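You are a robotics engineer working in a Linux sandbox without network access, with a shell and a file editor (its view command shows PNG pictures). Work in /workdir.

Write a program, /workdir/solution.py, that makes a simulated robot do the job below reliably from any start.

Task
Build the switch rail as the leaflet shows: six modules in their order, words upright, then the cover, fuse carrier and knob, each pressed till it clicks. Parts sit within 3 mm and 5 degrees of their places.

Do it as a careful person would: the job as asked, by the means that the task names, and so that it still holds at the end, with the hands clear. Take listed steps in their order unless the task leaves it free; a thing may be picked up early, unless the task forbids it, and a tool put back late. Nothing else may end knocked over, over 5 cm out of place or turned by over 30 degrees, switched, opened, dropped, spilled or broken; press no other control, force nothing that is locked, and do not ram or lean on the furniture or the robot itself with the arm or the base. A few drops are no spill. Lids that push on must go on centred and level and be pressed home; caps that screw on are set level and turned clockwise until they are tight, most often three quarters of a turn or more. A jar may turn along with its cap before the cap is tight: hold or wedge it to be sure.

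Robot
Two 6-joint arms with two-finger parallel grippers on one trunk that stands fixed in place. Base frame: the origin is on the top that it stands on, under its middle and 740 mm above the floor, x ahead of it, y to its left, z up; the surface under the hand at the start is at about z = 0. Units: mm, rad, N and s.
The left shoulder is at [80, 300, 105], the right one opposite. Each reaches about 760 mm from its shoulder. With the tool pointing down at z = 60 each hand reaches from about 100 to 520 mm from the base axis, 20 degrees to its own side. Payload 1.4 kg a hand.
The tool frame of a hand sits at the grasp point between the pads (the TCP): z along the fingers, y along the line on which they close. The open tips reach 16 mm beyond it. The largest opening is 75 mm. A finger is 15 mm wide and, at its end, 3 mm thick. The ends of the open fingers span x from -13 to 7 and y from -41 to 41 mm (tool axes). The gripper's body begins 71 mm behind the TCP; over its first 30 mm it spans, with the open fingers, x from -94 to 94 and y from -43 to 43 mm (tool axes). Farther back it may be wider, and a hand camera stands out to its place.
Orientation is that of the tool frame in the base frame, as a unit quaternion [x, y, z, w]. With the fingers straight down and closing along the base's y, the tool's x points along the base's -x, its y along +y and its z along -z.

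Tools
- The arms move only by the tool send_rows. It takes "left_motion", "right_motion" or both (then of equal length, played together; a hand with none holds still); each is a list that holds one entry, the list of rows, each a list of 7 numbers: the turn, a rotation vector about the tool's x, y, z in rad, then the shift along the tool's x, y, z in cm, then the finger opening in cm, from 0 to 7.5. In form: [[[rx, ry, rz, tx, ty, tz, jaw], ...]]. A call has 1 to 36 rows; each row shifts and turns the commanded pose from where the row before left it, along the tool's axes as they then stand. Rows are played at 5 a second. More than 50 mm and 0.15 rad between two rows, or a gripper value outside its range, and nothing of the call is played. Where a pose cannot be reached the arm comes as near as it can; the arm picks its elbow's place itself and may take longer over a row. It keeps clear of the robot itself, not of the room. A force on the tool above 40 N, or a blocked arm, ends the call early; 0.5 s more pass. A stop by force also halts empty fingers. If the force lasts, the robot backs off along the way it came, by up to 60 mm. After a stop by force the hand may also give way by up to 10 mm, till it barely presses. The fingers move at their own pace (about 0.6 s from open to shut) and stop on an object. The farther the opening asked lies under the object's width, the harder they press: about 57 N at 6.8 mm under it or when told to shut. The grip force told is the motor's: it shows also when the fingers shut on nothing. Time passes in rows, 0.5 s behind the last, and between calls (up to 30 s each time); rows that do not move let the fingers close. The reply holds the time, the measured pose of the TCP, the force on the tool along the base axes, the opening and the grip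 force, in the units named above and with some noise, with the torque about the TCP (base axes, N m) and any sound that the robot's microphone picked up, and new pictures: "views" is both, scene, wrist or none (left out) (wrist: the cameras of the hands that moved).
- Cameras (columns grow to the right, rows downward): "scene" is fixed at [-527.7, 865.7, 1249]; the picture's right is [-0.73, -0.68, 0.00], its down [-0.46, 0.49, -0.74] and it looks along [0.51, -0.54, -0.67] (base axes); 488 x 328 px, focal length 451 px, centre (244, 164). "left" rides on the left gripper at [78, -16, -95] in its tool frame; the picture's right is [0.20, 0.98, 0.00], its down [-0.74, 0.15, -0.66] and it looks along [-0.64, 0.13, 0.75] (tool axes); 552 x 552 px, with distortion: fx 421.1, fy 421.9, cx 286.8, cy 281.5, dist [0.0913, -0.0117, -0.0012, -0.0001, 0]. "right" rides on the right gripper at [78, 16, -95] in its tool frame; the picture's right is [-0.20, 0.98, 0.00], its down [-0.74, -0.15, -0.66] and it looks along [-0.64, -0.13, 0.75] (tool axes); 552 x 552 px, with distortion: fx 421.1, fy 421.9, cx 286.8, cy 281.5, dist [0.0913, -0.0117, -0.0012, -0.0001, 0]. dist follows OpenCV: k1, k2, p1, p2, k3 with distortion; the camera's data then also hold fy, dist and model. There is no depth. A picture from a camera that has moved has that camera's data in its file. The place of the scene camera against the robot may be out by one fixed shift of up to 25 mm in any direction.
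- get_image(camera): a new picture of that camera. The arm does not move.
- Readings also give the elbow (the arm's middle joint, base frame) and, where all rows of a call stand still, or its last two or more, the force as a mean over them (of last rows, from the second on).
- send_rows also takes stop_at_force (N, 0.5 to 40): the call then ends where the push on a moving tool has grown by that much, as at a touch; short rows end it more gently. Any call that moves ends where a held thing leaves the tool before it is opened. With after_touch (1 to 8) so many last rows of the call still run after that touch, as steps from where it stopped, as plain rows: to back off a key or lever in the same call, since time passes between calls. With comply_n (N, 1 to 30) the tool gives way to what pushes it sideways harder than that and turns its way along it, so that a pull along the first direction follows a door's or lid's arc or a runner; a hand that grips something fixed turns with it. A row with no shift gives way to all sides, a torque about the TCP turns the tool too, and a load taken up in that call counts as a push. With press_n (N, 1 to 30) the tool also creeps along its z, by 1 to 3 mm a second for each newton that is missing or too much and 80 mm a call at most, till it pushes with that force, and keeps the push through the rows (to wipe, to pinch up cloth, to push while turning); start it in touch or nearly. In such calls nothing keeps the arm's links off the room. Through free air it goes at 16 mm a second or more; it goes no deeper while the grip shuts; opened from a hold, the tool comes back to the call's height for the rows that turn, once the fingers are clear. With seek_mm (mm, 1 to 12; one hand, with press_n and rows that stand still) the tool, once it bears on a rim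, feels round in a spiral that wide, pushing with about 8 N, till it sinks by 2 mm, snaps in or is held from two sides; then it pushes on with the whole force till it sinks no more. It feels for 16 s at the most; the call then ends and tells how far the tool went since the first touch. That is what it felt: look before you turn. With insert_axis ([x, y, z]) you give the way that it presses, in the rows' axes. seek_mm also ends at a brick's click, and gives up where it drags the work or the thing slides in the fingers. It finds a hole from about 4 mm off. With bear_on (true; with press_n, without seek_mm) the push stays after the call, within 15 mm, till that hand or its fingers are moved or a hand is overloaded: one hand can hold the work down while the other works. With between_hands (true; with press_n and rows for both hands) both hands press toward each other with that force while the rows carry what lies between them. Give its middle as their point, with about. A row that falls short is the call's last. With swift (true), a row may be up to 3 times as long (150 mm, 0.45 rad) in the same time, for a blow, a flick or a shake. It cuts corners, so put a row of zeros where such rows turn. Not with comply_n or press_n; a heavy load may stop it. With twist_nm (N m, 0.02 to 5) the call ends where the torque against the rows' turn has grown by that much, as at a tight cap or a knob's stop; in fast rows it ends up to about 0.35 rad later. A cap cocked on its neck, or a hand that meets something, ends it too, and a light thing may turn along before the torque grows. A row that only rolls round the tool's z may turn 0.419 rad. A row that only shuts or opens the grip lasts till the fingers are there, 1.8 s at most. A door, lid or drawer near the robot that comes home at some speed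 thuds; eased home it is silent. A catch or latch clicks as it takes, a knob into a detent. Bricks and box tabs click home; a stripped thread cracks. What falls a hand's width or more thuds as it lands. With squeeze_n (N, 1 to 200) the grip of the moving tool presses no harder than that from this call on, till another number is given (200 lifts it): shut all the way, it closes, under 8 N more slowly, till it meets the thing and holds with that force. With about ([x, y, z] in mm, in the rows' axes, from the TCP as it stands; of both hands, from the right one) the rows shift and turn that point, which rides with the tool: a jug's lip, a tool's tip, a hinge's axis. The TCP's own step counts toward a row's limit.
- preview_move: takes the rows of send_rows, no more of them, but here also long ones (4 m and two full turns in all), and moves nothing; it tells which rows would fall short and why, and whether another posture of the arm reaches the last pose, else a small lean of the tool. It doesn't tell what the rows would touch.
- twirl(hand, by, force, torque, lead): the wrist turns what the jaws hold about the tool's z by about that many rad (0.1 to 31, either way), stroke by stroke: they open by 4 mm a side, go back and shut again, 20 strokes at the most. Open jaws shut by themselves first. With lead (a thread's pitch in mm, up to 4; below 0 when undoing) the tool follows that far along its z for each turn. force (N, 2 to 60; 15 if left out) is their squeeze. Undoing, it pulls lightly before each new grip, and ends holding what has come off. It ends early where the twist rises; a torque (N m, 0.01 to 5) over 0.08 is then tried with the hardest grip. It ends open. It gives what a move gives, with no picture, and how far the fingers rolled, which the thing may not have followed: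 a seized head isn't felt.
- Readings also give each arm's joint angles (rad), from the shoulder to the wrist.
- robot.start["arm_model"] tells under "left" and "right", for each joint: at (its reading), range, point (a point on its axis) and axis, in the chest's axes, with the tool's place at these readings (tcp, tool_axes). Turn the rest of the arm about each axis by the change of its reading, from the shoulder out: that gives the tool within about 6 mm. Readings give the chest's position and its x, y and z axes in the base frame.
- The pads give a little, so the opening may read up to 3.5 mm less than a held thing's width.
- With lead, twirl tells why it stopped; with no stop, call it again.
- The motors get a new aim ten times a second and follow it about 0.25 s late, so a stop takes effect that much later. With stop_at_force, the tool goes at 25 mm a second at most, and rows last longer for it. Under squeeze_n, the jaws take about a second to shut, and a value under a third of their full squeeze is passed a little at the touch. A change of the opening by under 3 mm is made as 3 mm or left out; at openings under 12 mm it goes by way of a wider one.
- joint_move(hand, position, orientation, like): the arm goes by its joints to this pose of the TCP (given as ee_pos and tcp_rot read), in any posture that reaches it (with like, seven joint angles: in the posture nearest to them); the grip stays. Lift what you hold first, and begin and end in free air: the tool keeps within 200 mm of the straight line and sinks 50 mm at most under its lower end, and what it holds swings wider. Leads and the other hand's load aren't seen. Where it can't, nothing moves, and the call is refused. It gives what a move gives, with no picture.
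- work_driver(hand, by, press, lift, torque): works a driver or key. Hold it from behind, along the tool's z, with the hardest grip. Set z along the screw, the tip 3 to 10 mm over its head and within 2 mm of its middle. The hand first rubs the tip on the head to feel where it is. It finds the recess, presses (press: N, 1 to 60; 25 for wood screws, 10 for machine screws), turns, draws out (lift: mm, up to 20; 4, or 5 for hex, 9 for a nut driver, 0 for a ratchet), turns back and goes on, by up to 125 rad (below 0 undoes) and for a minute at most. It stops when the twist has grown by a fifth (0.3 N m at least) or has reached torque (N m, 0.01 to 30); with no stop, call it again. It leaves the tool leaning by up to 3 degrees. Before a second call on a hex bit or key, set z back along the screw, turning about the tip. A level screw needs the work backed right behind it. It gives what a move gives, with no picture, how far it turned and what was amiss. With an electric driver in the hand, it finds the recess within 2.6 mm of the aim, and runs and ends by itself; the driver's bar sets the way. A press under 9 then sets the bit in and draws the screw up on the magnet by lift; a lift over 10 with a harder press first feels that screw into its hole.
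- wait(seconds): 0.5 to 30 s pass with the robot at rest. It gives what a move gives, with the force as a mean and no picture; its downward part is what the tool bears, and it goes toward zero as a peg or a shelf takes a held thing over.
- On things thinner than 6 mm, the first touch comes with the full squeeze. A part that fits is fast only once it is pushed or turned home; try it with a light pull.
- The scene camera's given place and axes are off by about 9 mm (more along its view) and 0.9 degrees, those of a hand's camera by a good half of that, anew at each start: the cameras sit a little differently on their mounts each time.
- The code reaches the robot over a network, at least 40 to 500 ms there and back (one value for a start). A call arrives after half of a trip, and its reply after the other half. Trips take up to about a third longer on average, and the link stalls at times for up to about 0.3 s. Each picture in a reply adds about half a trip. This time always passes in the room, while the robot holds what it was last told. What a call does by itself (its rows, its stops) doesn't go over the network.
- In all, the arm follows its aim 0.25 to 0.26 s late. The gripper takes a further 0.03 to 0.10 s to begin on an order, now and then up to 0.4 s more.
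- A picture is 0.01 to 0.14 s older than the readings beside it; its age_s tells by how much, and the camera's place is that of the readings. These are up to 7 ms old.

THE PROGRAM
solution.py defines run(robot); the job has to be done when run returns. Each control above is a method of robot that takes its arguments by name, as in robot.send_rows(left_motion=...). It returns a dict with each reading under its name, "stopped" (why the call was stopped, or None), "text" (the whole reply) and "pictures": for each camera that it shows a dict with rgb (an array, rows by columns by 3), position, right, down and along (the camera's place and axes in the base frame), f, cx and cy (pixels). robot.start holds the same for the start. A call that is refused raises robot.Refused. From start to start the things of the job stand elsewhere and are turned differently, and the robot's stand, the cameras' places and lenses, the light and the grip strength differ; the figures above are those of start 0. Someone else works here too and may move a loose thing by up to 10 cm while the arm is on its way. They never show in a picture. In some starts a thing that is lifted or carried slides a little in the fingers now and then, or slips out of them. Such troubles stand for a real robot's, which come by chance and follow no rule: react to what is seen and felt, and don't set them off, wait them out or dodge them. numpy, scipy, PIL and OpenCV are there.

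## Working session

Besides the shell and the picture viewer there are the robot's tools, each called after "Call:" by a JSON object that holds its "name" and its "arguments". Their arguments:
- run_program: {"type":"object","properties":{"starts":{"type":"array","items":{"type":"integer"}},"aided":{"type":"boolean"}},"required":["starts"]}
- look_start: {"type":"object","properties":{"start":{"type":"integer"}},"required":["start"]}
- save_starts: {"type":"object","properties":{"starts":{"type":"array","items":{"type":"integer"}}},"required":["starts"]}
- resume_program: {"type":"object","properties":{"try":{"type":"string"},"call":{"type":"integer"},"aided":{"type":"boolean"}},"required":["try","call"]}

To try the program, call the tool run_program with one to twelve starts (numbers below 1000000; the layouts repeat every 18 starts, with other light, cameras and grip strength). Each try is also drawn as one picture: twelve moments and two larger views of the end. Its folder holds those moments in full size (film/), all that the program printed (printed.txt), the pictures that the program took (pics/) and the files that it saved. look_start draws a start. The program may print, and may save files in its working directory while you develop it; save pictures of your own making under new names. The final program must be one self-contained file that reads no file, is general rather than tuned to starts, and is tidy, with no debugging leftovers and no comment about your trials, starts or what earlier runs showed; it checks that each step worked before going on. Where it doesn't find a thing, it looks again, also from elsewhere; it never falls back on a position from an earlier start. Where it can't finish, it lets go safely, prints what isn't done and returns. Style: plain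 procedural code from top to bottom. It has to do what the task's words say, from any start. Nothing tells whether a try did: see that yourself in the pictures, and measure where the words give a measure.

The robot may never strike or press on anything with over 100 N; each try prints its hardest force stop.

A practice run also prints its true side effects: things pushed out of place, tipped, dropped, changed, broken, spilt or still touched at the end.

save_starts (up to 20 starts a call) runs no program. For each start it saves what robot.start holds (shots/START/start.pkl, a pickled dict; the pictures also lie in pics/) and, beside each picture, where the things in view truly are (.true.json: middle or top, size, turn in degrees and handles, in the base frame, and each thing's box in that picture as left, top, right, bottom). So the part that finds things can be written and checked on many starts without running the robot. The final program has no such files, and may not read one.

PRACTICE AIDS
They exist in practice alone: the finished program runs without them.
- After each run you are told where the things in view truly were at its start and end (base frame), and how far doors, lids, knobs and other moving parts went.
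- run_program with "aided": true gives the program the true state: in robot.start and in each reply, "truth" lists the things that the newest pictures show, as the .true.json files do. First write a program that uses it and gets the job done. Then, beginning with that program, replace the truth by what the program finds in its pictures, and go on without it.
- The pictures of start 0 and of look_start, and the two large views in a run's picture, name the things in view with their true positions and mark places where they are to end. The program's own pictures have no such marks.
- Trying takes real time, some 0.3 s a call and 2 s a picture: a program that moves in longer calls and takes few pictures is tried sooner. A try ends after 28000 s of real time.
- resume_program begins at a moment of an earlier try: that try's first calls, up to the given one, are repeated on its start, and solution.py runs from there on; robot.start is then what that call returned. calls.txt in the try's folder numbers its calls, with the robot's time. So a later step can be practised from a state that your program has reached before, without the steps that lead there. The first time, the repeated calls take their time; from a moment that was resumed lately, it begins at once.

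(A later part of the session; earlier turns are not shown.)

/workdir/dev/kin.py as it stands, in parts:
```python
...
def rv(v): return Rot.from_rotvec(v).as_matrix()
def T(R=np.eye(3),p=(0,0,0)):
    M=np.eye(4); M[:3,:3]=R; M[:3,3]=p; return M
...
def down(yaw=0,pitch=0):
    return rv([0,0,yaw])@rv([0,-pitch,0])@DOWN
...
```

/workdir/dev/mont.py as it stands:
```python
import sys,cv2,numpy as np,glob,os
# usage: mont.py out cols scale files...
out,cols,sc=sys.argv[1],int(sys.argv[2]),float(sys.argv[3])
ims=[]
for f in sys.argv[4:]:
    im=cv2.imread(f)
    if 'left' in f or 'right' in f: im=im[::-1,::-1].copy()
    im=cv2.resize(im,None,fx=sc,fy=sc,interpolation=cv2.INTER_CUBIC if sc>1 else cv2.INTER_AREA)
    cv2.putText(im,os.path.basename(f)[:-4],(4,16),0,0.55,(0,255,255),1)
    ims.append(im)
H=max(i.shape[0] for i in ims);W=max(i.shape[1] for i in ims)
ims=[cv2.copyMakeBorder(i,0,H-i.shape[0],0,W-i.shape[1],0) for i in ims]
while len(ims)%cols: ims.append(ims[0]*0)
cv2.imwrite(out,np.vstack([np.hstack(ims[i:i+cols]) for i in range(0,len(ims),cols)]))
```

View /workdir/dev/v/a.png

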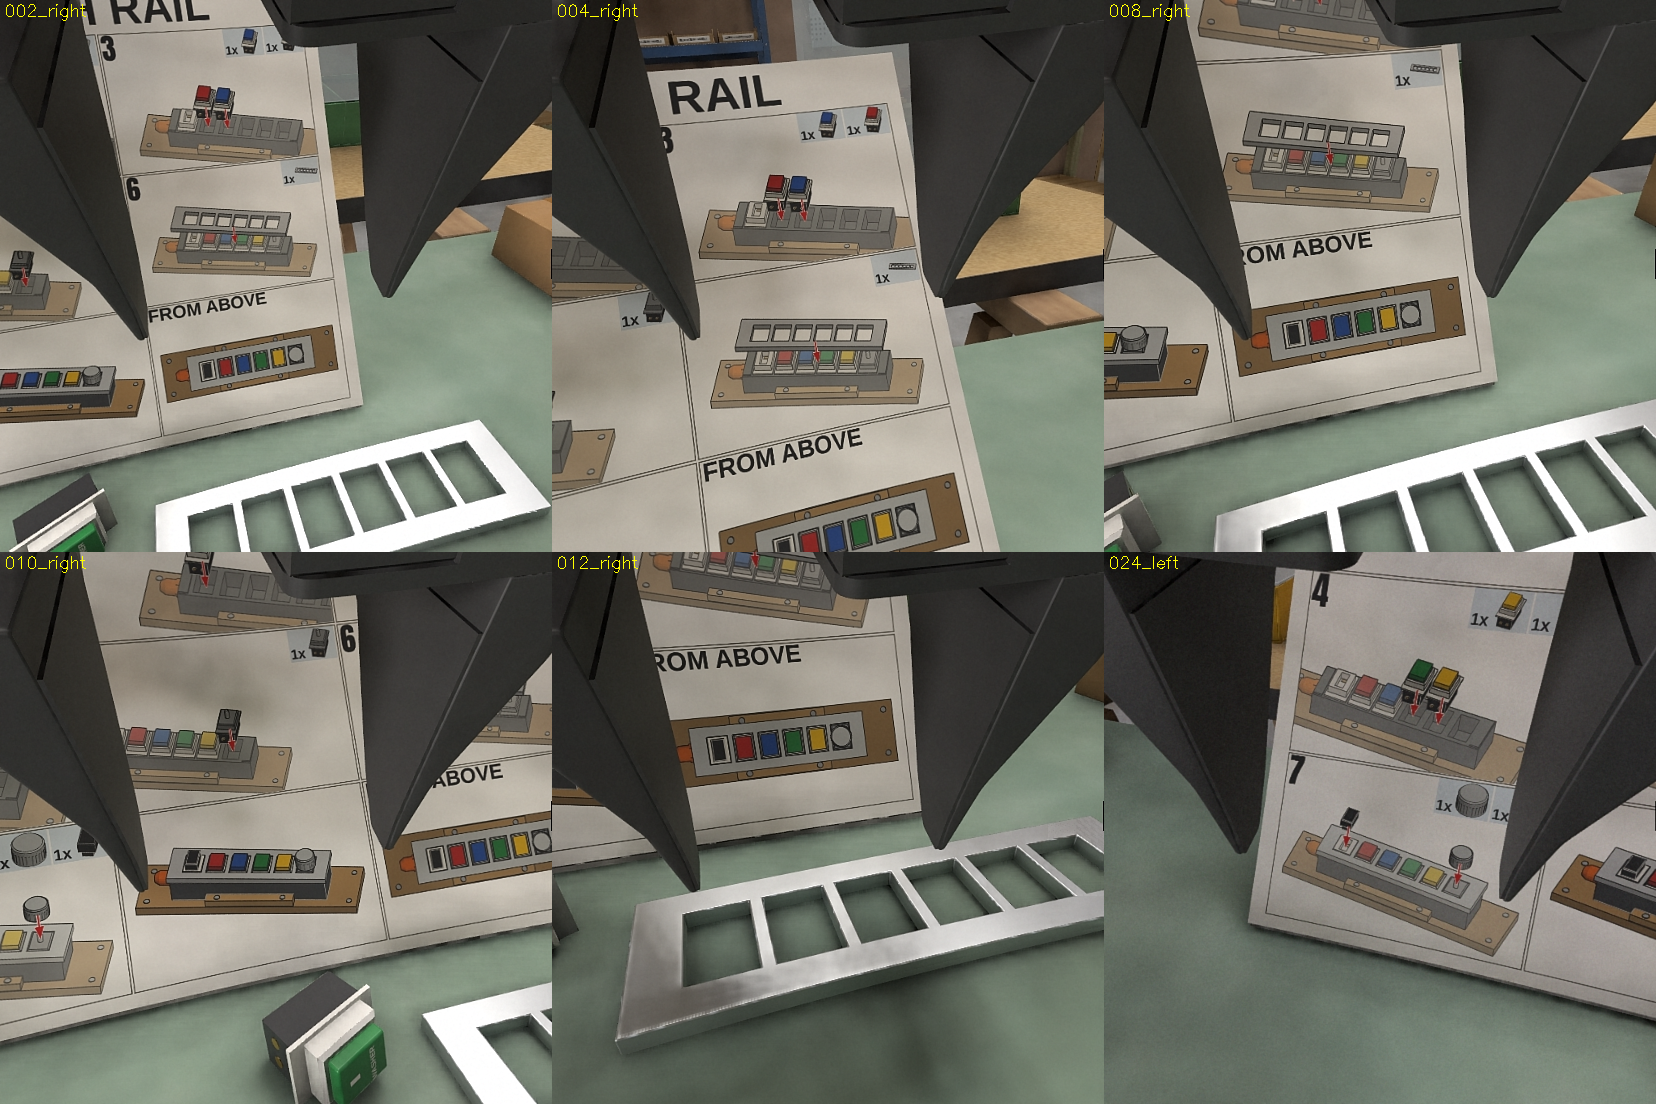

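View /workdir/dev/v/b.png

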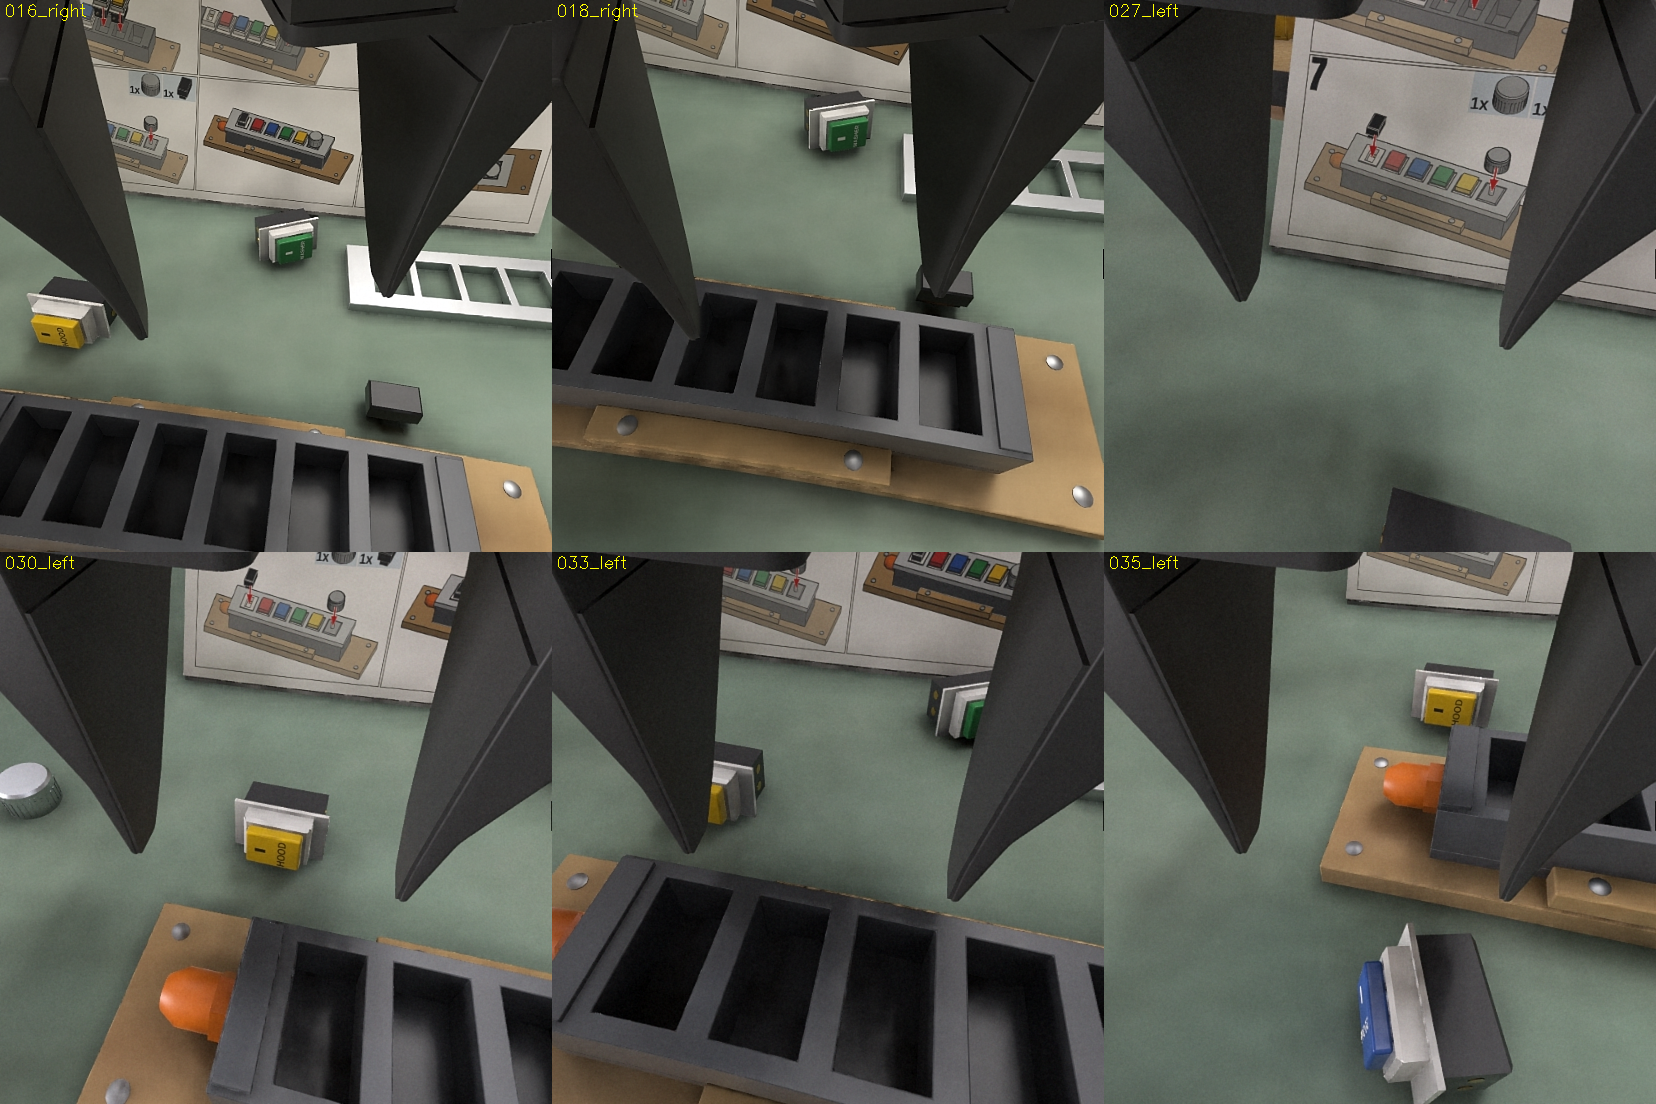

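View /workdir/dev/v/ov1.png

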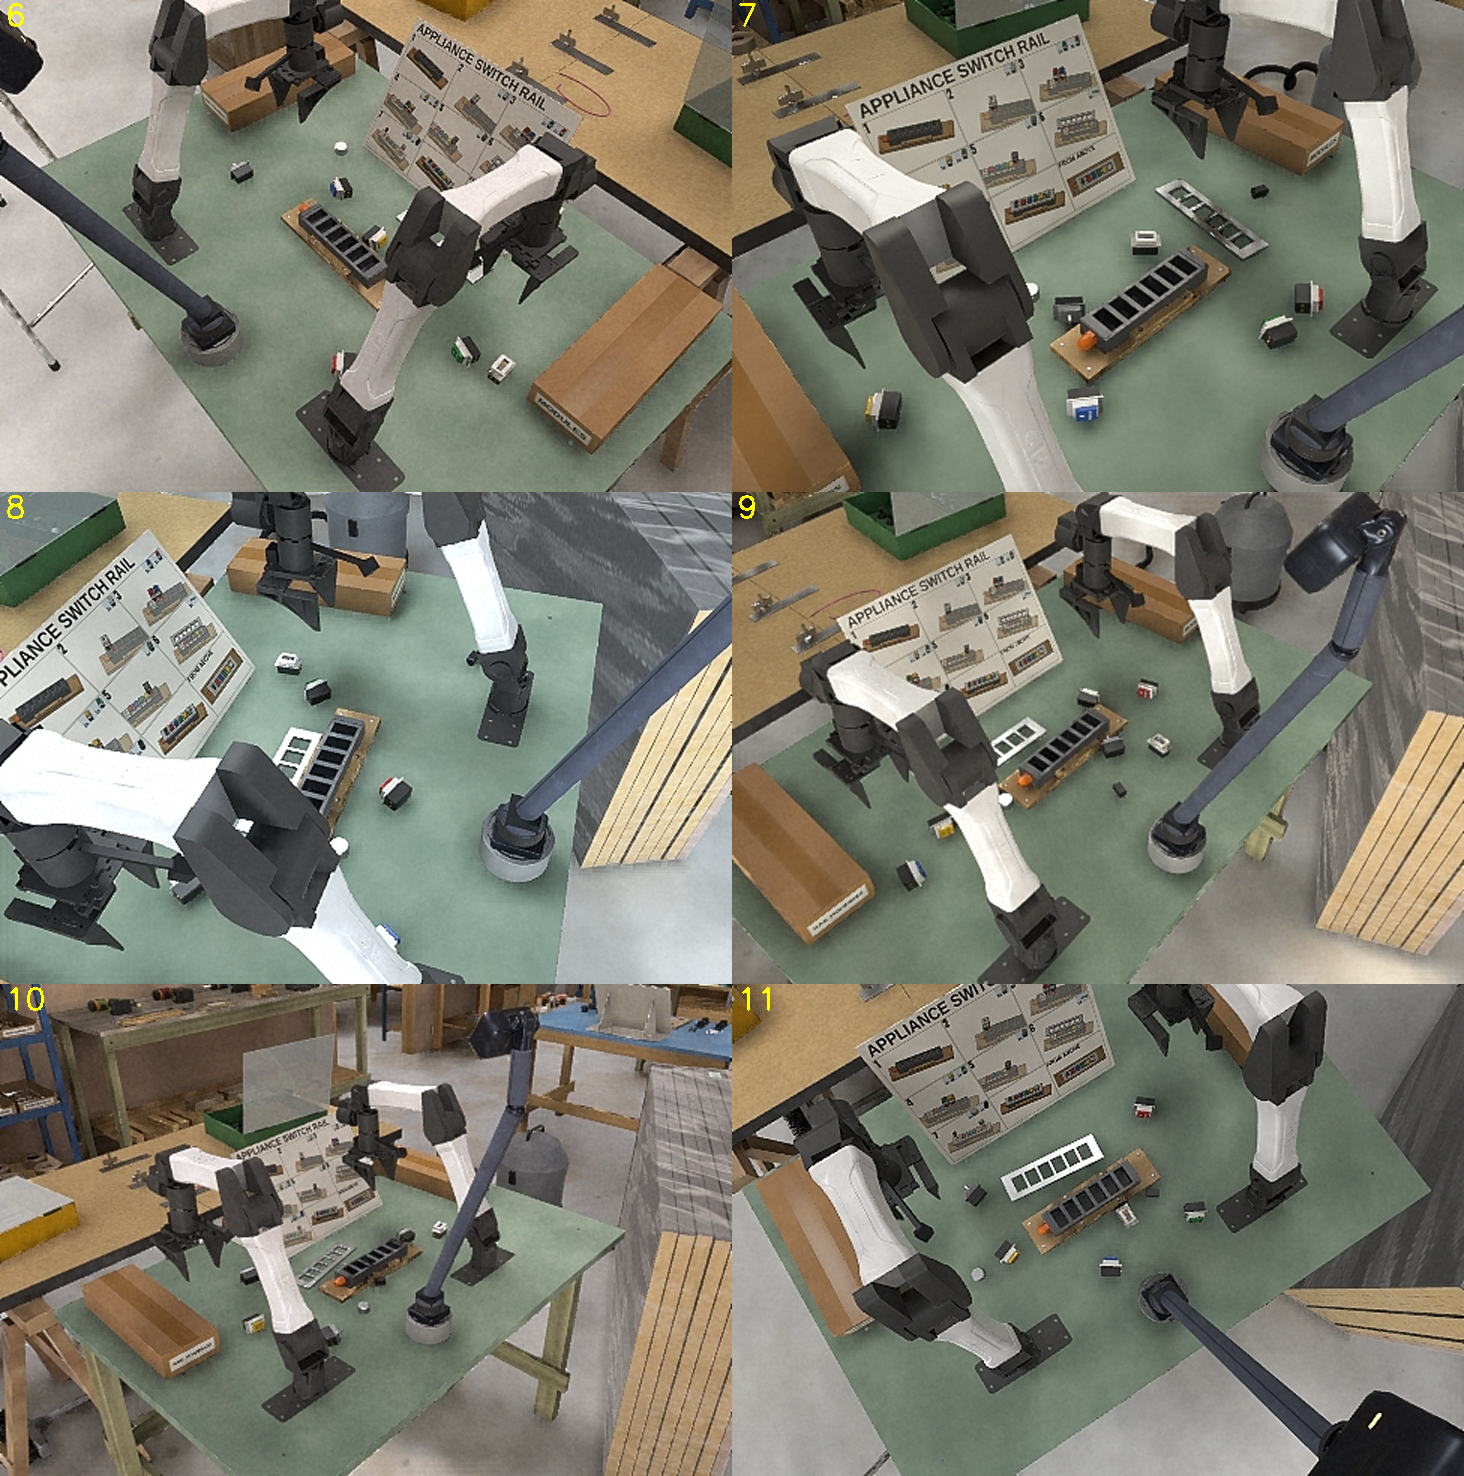

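View /workdir/dev/v/ov2.png

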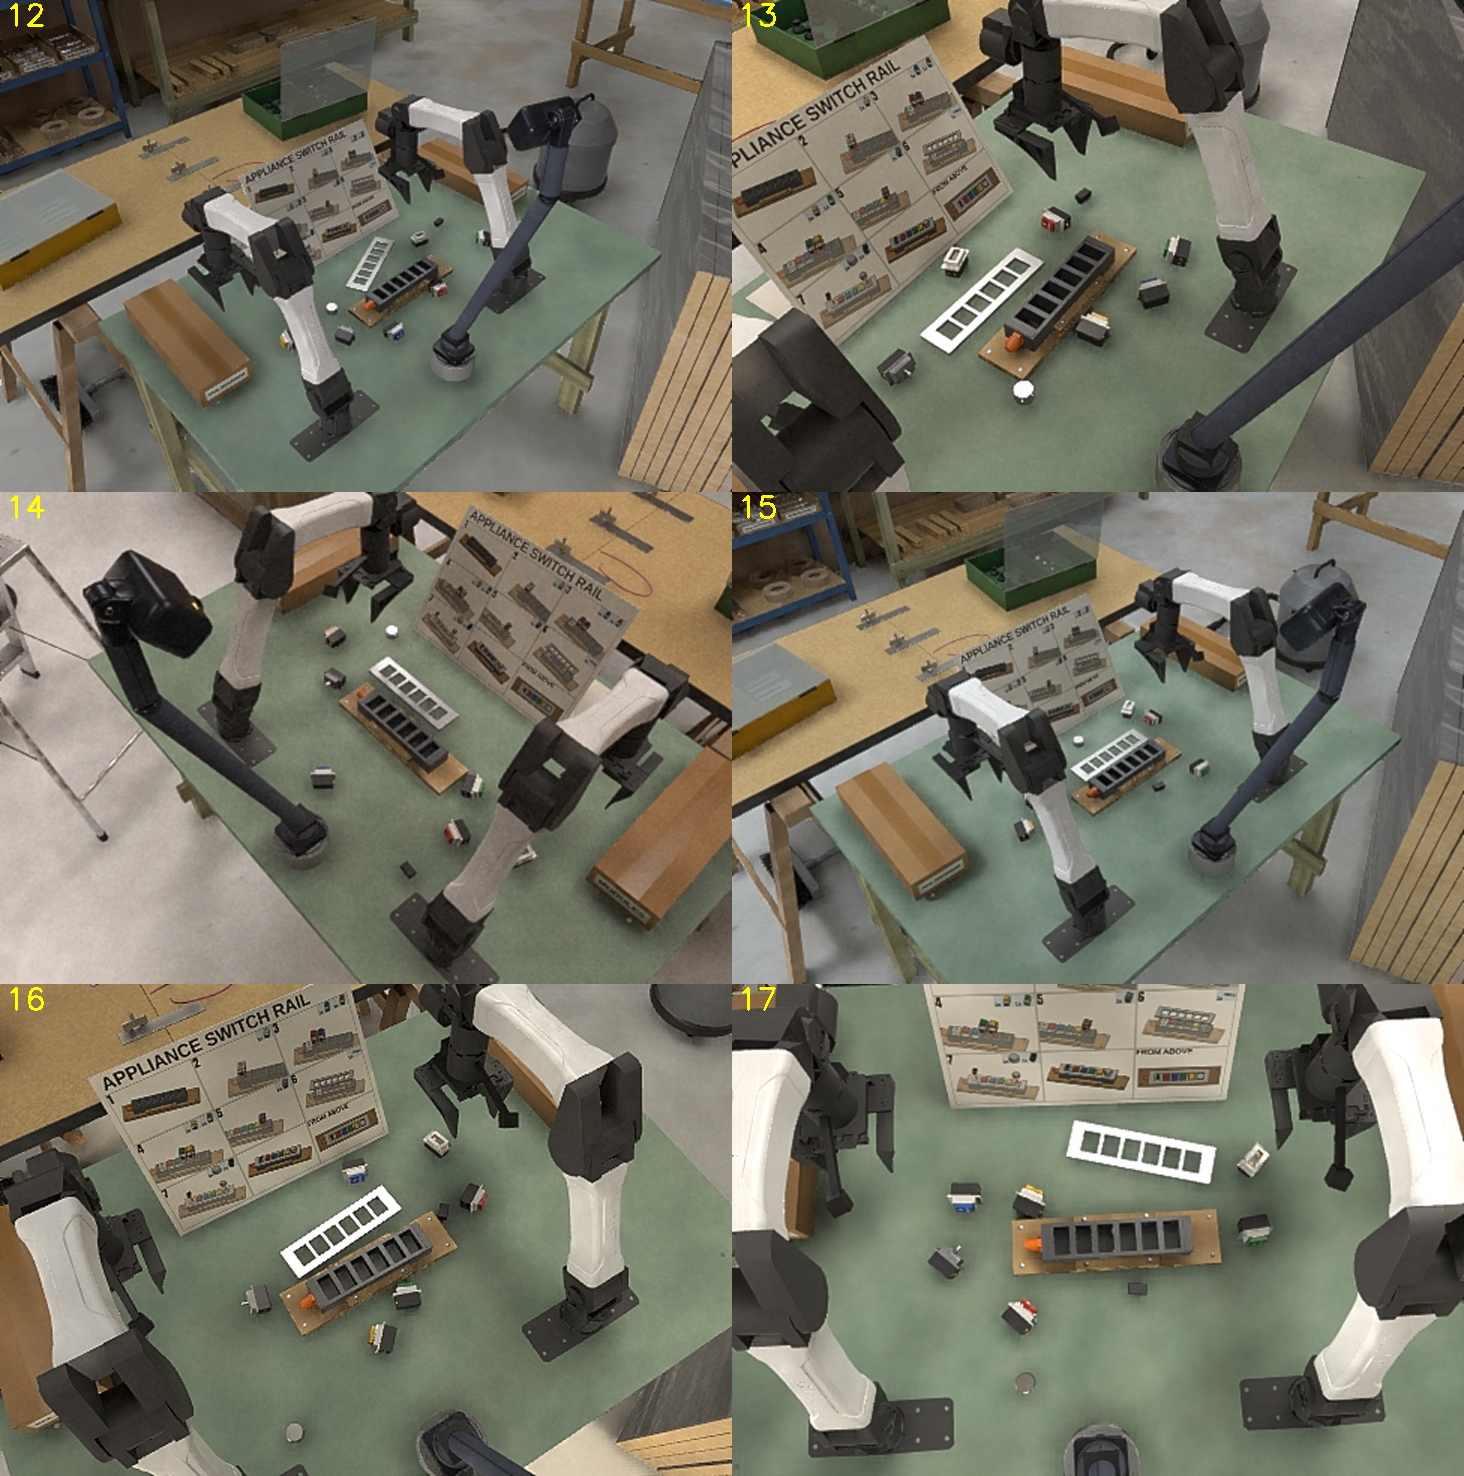

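```bash
cd /workdir
cat > dev/lib.py <<'E'
import numpy as np, pickle
from kin import *
np.set_printoptions(precision=2,suppress=True,linewidth=200)
def pose(r,h): return T(Rot.from_quat(r[h+'_tcp_rot']).as_matrix(),r[h+'_ee_pos'])
def rows_between(A,B,jaw,step=25,turn=0.12):
    w=Rot.from_matrix(A[:3,:3].T@B[:3,:3]).as_rotvec(); d=B[:3,3]-A[:3,3]
    n=int(max(1,np.ceil(np.linalg.norm(w)/turn),np.ceil(np.linalg.norm(d)/step)))
    R=A[:3,:3]; out=[]
    for i in range(n):
        out.append([*(w/n),*(R.T@d/n/10),jaw/10]); R=R@rv(w/n)
    return out
def err(A,B):
    return np.r_[B[:3,3]-A[:3,3],np.degrees(Rot.from_matrix(B[:3,:3]@A[:3,:3].T).as_rotvec())]
E
cat > solution.py <<'E'
import numpy as np, os, sys, pickle
sys.path.insert(0,'/workdir/dev')
from lib import *
def run(robot):
    log=[]
    cmd={h:pose(robot.start,h) for h in ['left','right']}
    def go(h,p,yaw,pitch,pic=True,jaw=75,roll=0,cam=None):
        G=T(down(np.radians(yaw),np.radians(pitch))@rv([0,0,np.radians(roll)]),p)
        rows=rows_between(cmd[h],G,jaw)
        r=robot.send_rows(**{h+'_motion':[rows]})
        cmd[h]=G
        print(h,p,yaw,pitch,'err',err(G,pose(r,h)),r['stopped'],r['t'],r[h+'_wrist_force'])
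        if len(log)<1: print(r['text'])
        r=robot.wait(seconds=0.5)
        print('      then',err(G,pose(r,h)))
        if pic:
            r=robot.get_image(camera=cam or h)
            log.append(r)
    go('right',(300,-350,130),0,0,False)
    go('right',(245,-385,75),-25,-12)
    go('right',(245,-385,55),-25,-12)
    go('right',(230,-370,55),60,-12)
    go('right',(230,-395,55),-110,-12)
    go('right',(230,-395,130),0,0,False)
    go('right',(365,-127,130),30,0,False)
    go('right',(370,-120,40),50,0)
    go('right',(370,-120,40),50,0,jaw=40)
    go('right',(370,-120,40),50,0,jaw=0)
    go('right',(370,-120,130),50,0,False)
    go('left',(392,209,100),0,0,False)
    go('left',(392,209,40),0,0)
    go('left',(392,209,40),0,0,jaw=40)
    go('left',(392,209,40),0,0,jaw=0)
    go('left',(392,209,120),0,0,False)
    go('left',(120,120,120),-80,0,False)
    go('left',(100,90,60),-80,0)
    go('left',(100,90,60),-150,0)
    go('left',(100,90,120),-80,0,False)
    go('left',(290,140,150),-60,40,False)
    go('left',(290,140,150),-75,45)
    go('right',(370,-120,130),90,0,cam='left')
    go('right',(370,-120,130),0,0,cam='left')
    go('right',(370,-120,130),0,0,cam='left',jaw=0)
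    pickle.dump(log,open('log.pkl','wb'))
E
```

```text
(no output)
```

Call:
{"name": "run_program", "arguments": {"starts": [2], "aided": true}}

```text
start 2: the program ran to its end; ended at 109 s after 66 calls; force stops 0; side effects: none; picture: runs/005_start2/film.png
truly, at the start (base frame, mm): white fuse module middle [230.0, -385.0, 17.0], turned 93.0 degrees; red oven module middle [149.0, -65.0, 14.0], turned 157.0 degrees; blue fridge module middle [214.0, 60.0, 14.0], turned -71.0 degrees; green washer module middle [484.0, -57.0, 14.0], turned 26.0 degrees; yellow hood module middle [392.0, 68.0, 14.0], turned -2.0 degrees; grey dimmer module middle [93.0, 85.0, 14.0], turned -77.0 degrees; switch rail cover middle [464.0, -212.0, 4.0], turned -88.0 degrees; black fuse carrier middle [362.0, -127.0, 10.0], turned 0.0 degrees; dimmer knob middle [392.0, 209.0, 9.0], turned -66.0 degrees; rail housing carton middle [515.0, 460.0, 30.0], turned -92.0 degrees; rail module carton middle [515.0, -540.0, 30.0], turned -88.0 degrees; switch rail leaflet middle [624.0, -40.0, 133.0], turned -90.0 degrees
truly, at the end (base frame, mm): white fuse module middle [230.0, -385.0, 17.0], turned 93.0 degrees; red oven module middle [149.0, -65.0, 14.0], turned 157.0 degrees; blue fridge module middle [214.0, 60.0, 14.0], turned -71.0 degrees; green washer module middle [484.0, -57.0, 14.0], turned 26.0 degrees; yellow hood module middle [392.0, 68.0, 14.0], turned -2.0 degrees; grey dimmer module middle [93.0, 85.0, 14.0], turned -77.0 degrees; switch rail cover middle [464.0, -212.0, 4.0], turned -88.0 degrees; black fuse carrier middle [362.0, -127.0, 10.0], turned 0.0 degrees; switch rail leaflet middle [624.0, -40.0, 133.0], turned -90.0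 degrees; rail housing carton middle [515.0, 460.0, 30.0], turned -92.0 degrees
hen [-1.2   0.    0.5   0.1   0.05 -0.31]
right (370, -120, 40) 50 0 err [-1.7  -0.3   0.2  -0.05  0.1  -0.1 ] None 41.0 [1.6, 0.6, 0.3]
      then [-1.7  -0.3   0.2  -0.05  0.1  -0.1 ]
right (370, -120, 40) 50 0 err [-1.1  -0.3   0.    0.01  0.26 -0.2 ] None 44.5 [0.1, -0.5, -0.6]
      then [-1.1  -0.3   0.    0.01  0.26 -0.2 ]
right (370, -120, 130) 50 0 err [-0.1  -0.3  -0.6   0.1   0.05  0.05] None 48.3 [-1.4, -1.1, -1.4]
      then [ 0.   -0.2  -0.5   0.1   0.05  0.05]
left (392, 209, 100) 0 0 err [-1.2   0.5   1.8  -0.34  0.34 -0.34] None 51.5 [2.2, -0.2, -0.8]
      then [-1.7   0.3   1.4  -0.34  0.34 -0.34]
left (392, 209, 40) 0 0 err [-0.4  -0.5   1.7  -0.34  0.23 -0.34] None 54.6 [0.2, 0.5, 1.7]
      then [-0.5  -0.4   1.6  -0.34  0.34 -0.34]
left (392, 209, 40) 0 0 err [-0.6  -0.5   0.   -0.23  0.11 -0.46] None 58.4 [0.8, 0.4, 0.7]
      then [-0.6  -0.5   0.   -0.23  0.11 -0.46]
left (392, 209, 40) 0 0 err [-0.4   0.    0.   -0.23  0.11 -0.23] None 62.0 [-1.7, 0.2, -0.3]
      then [-0.3   0.    0.   -0.23  0.11 -0.23]
left (392, 209, 120) 0 0 err [-0.1   0.1  -0.6  -0.11  0.   -0.34] None 66.3 [-1.8, 0.2, -1.3]
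      then [ 0.1   0.1  -0.3  -0.11 -0.11 -0.34]
left (120, 120, 120) -80 0 err [-1.9   0.5  -0.3   0.07  0.09 -0.34] None 71.2 [-0.1, 1.6, -0.4]
      then [-1.8   0.5  -0.3   0.07  0.09 -0.34]
left (100, 90, 60) -80 0 err [-0.7   0.7   0.9   0.15  0.18 -0.34] None 74.3 [0.4, 0.2, 0.3]
      then [-0.8   0.8   0.8   0.24  0.1  -0.34]
left (100, 90, 60) -150 0 err [-0.5  -0.5   0.2  -0.17  0.19  0.38] None 79.6 [0.4, -1.0, 0.2]
      then [-0.3  -0.1   0.2  -0.17  0.19  0.38]
left (100, 90, 120) -80 0 err [-0.6   0.4  -0.3  -0.25  0.06 -0.59] None 85.0 [0.2, -1.4, -0.5]
      then [-0.7   0.5  -0.3  -0.25  0.06 -0.59]
left (290, 140, 150) -60 40 err [-0.5   1.4   0.9   0.39  0.39  0.28] None 89.2 [-0.3, 0.0, 0.0]
      then [-0.6   1.3   0.8   0.39  0.39  0.28]
left (290, 140, 150) -75 45 err [ 0.4   0.9   0.2   0.11 -0.34  0.27] None 92.3 [-1.7, 0.2, -0.5]
      then [ 0.2   0.4   0.7   0.   -0.38  0.02]
right (370, -120, 130) 90 0 err [-1.   -0.3  -2.   -0.24  0.57  0.  ] None 96.6 [-0.3, 0.7, -0.3]
      then [-0.8  -0.1  -1.6  -0.16  0.49  0.  ]
right (370, -120, 130) 0 0 err [-1.   -0.1  -1.5   0.    0.46  0.46] None 102.5 [1.7, 0.9, 0.9]
      then [-1.1  -0.2  -1.6  -0.11  0.46  0.46]
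right (370, -120, 130) 0 0 err [-0.9   0.   -1.   -0.11  0.34  0.34] None 106.4 [0.6, 0.6, 0.1]
      then [-0.9   0.   -1.   -0.11  0.34  0.34]
```

```bash
cd /workdir; head -30 runs/005_start2/printed.txt | cut -c1-150; f=($(ls runs/005_start2/pics/*.png | grep -v 000_)); echo ${#f[@]}; python3 dev/mont.py dev/v/a.png 3 1 ${f[@]:0:9}; python3 dev/mont.py dev/v/b.png 3 1 ${f[@]:9:1} ${f[@]:10:2} ${f[@]:13:4}
```

```text
right (300, -350, 130) 0 0 err [-0.2   0.2  -0.3   0.23  0.23 -0.23] None 1.8 [1.5, 0.0, 0.7]
t: 1.8
left_ee_pos: [398.6, 297.2, 131.8]
left_tcp_rot: [-0.002, 1.0, -0.003, 0.002]
left_wrist_force: [0.2, 0.3, 0.3]
left_moment: [0.01, 0.0, -0.01]
left_grip_width: 75.0
left_grip_force: 0.1
left_joint angles: [0.003, 0.435, 0.0, 1.267, 1.436, 1.566, 0.009]
left_elbow: [190.9, 299.1, 345.0]
right_ee_pos: [299.8, -349.8, 129.7]
right_tcp_rot: [0.002, 1.0, 0.002, -0.002]
right_wrist_force: [1.5, 0.0, 0.7]
right_moment: [0.02, -0.02, 0.0]
right_grip_width: 75.0
right_grip_force: 0.1
right_joint angles: [-0.176, 0.065, 0.0, 1.74, 1.34, 1.569, -0.173]
right_elbow: [97.0, -306.0, 368.1]
right joints allow a turn about the tool's z of: [2.269, -1.92]
chest position: [-0.0, -0.0, 104.8]
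chest axes: [[1.0, 0.0, 0.0], [0.0, 1.0, 0.0], [0.0, 0.0, 1.0]]
      then [-0.3   0.3  -0.3   0.23  0.23 -0.23]
right (245, -385, 75) -25 -12 err [-1.4   0.8  -0.1  -0.02  0.11  0.26] None 5.4 [0.3, 0.1, 0.3]
t: 5.4
left_ee_pos: [398.6, 297.2, 131.8]
left_tcp_rot: [-0.002, 1.0, -0.003, 0.002]
left_wrist_force: [-0.9, -0.4, 0.4]
left_moment: [-0.01, -0.02, 0.05]
left_grip_width: 75.0
left_grip_force: 0.0
16
```

View /workdir/dev/v/a.png

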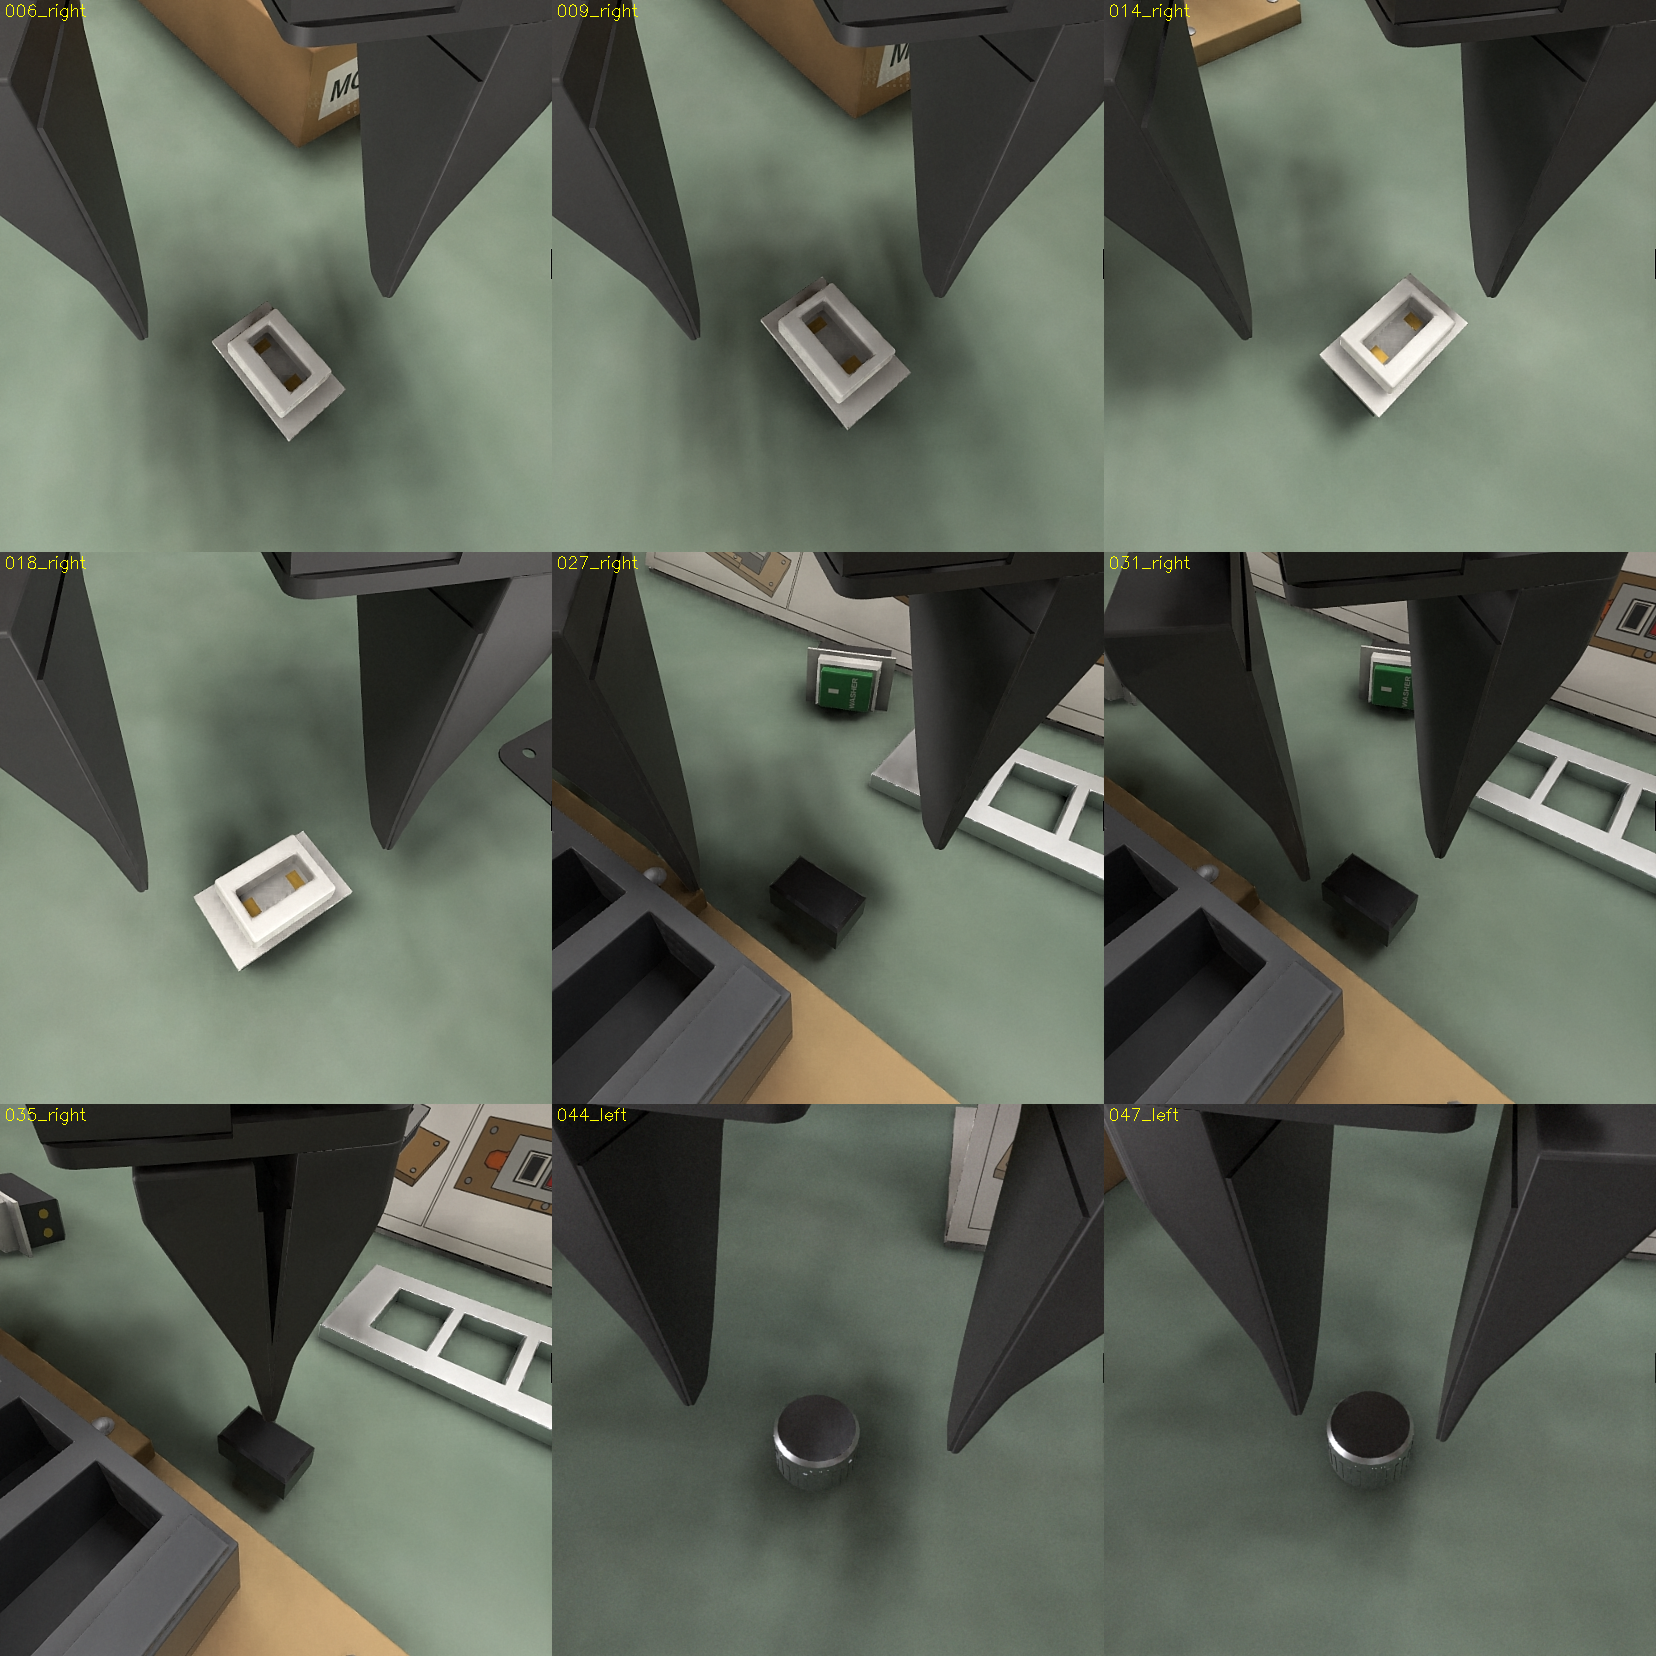

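View /workdir/dev/v/b.png

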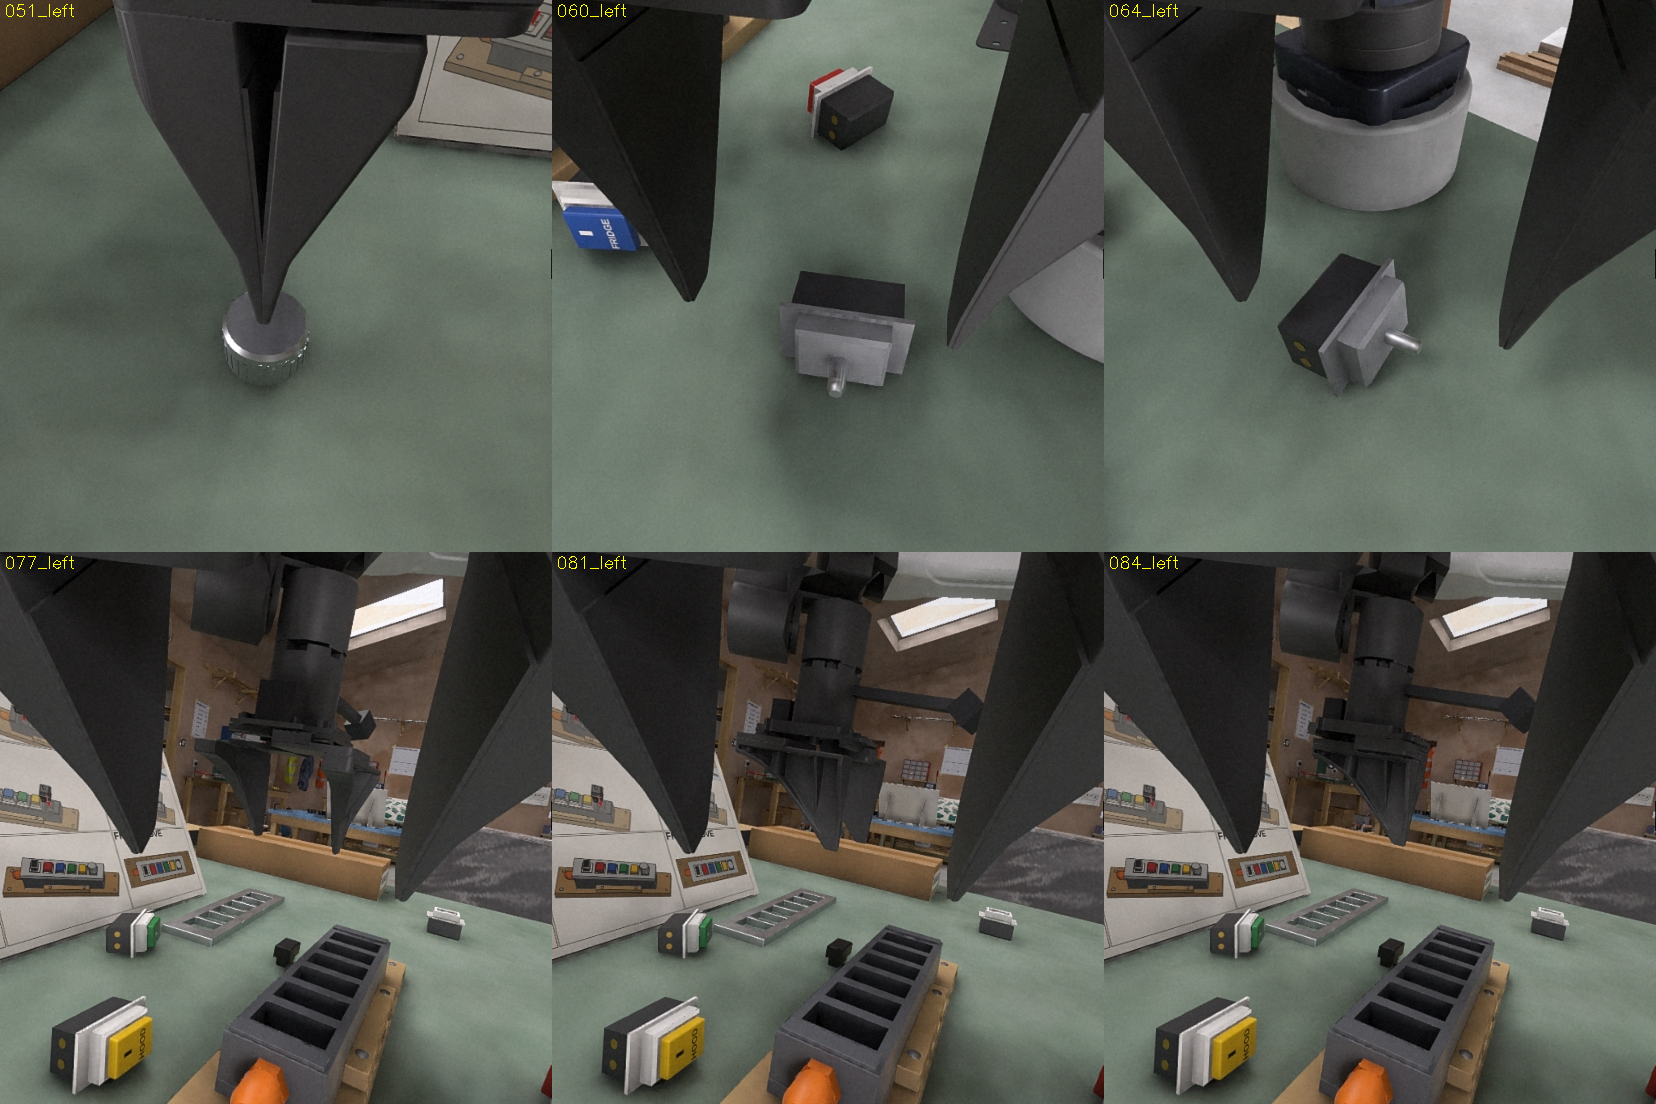

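```bash
cd /workdir; cat >> dev/lib.py <<'E'
import cv2
def campose(p): return T(Rot.from_matrix(np.c_[p['right'],p['down'],p['along']]).as_matrix(),p['position'])
def Kof(p): return np.array([[p['f'],0,p['cx']-.5],[0,p.get('fy',p['f']),p['cy']-.5],[0,0,1]])
def undist(p): return cv2.undistort(p['rgb'],Kof(p),np.array(p.get('dist',np.zeros(5))))
def ortho(p,C,O,ex,ey,xr,yr,s=4,grid=10,gain=1,gamma=1):
    xs=np.arange(xr[0],xr[1],np.sign(xr[1]-xr[0])/s); ys=np.arange(yr[0],yr[1],np.sign(yr[1]-yr[0])/s)
    P=np.array(O)+xs[None,:,None]*np.array(ex)+ys[:,None,None]*np.array(ey)
    Q=(P-C[:3,3])@C[:3,:3]; uv=Q@Kof(p).T; uv=(uv[...,:2]/uv[...,2:]).astype(np.float32)
    im=cv2.remap(undist(p),uv[...,0],uv[...,1],cv2.INTER_CUBIC)
    im=np.clip(255*(im/255.*gain)**gamma,0,255).astype(np.uint8)
    if grid:
      ov=im.copy()
      for i,x in enumerate(xs):
        if abs(x/grid-round(x/grid))<1e-6:
            cv2.line(ov,(i,0),(i,len(ys)),(255,255,0) if round(x)%50 else (255,0,0),1)
            if round(x)%(2*grid)==0: cv2.putText(im,'%d'%round(x),(i+1,12),0,.4,(0,255,255),1)
      for i,x in enumerate(ys):
        if abs(x/grid-round(x/grid))<1e-6:
            cv2.line(ov,(0,i),(len(xs),i),(255,255,0) if round(x)%50 else (255,0,0),1)
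            if round(x)%(2*grid)==0: cv2.putText(im,'%d'%round(x),(1,i-1),0,.4,(0,255,255),1)
      im=cv2.addWeighted(im,.8,ov,.2,0)
    return im
def save(n,im): cv2.imwrite('/workdir/dev/v/'+n+'.png',np.ascontiguousarray(im[...,::-1]))
E
cat > dev/t1.py <<'E'
from lib import *
log=pickle.load(open('/workdir/runs/005_start2/log.pkl','rb'))
out=[]
for r,ax in [(log[-3],1),(log[-2],0),(log[-1],0)]:
    p=r['pictures']['left']; Tt=pose(r,'right')
    out.append(ortho(p,campose(p),Tt[:3,3],Tt[:3,ax],Tt[:3,2],(-130,130) if ax==1 else (-110,130),(-260,40),s=2,gamma=.55))
save('a',np.hstack(out))
E
cd dev; python3 t1.py
```

```text
Traceback (most recent call last):
  File "/workdir/dev/t1.py", line 5, in <module>
    p=r['pictures']['left']; Tt=pose(r,'right')
                                ~~~~^^^^^^^^^^^
  File "/workdir/dev/lib.py", line 4, in pose
    def pose(r,h): return T(Rot.from_quat(r[h+'_tcp_rot']).as_matrix(),r[h+'_ee_pos'])
                                          ~^^^^^^^^^^^^^^
KeyError: 'right_tcp_rot'
```

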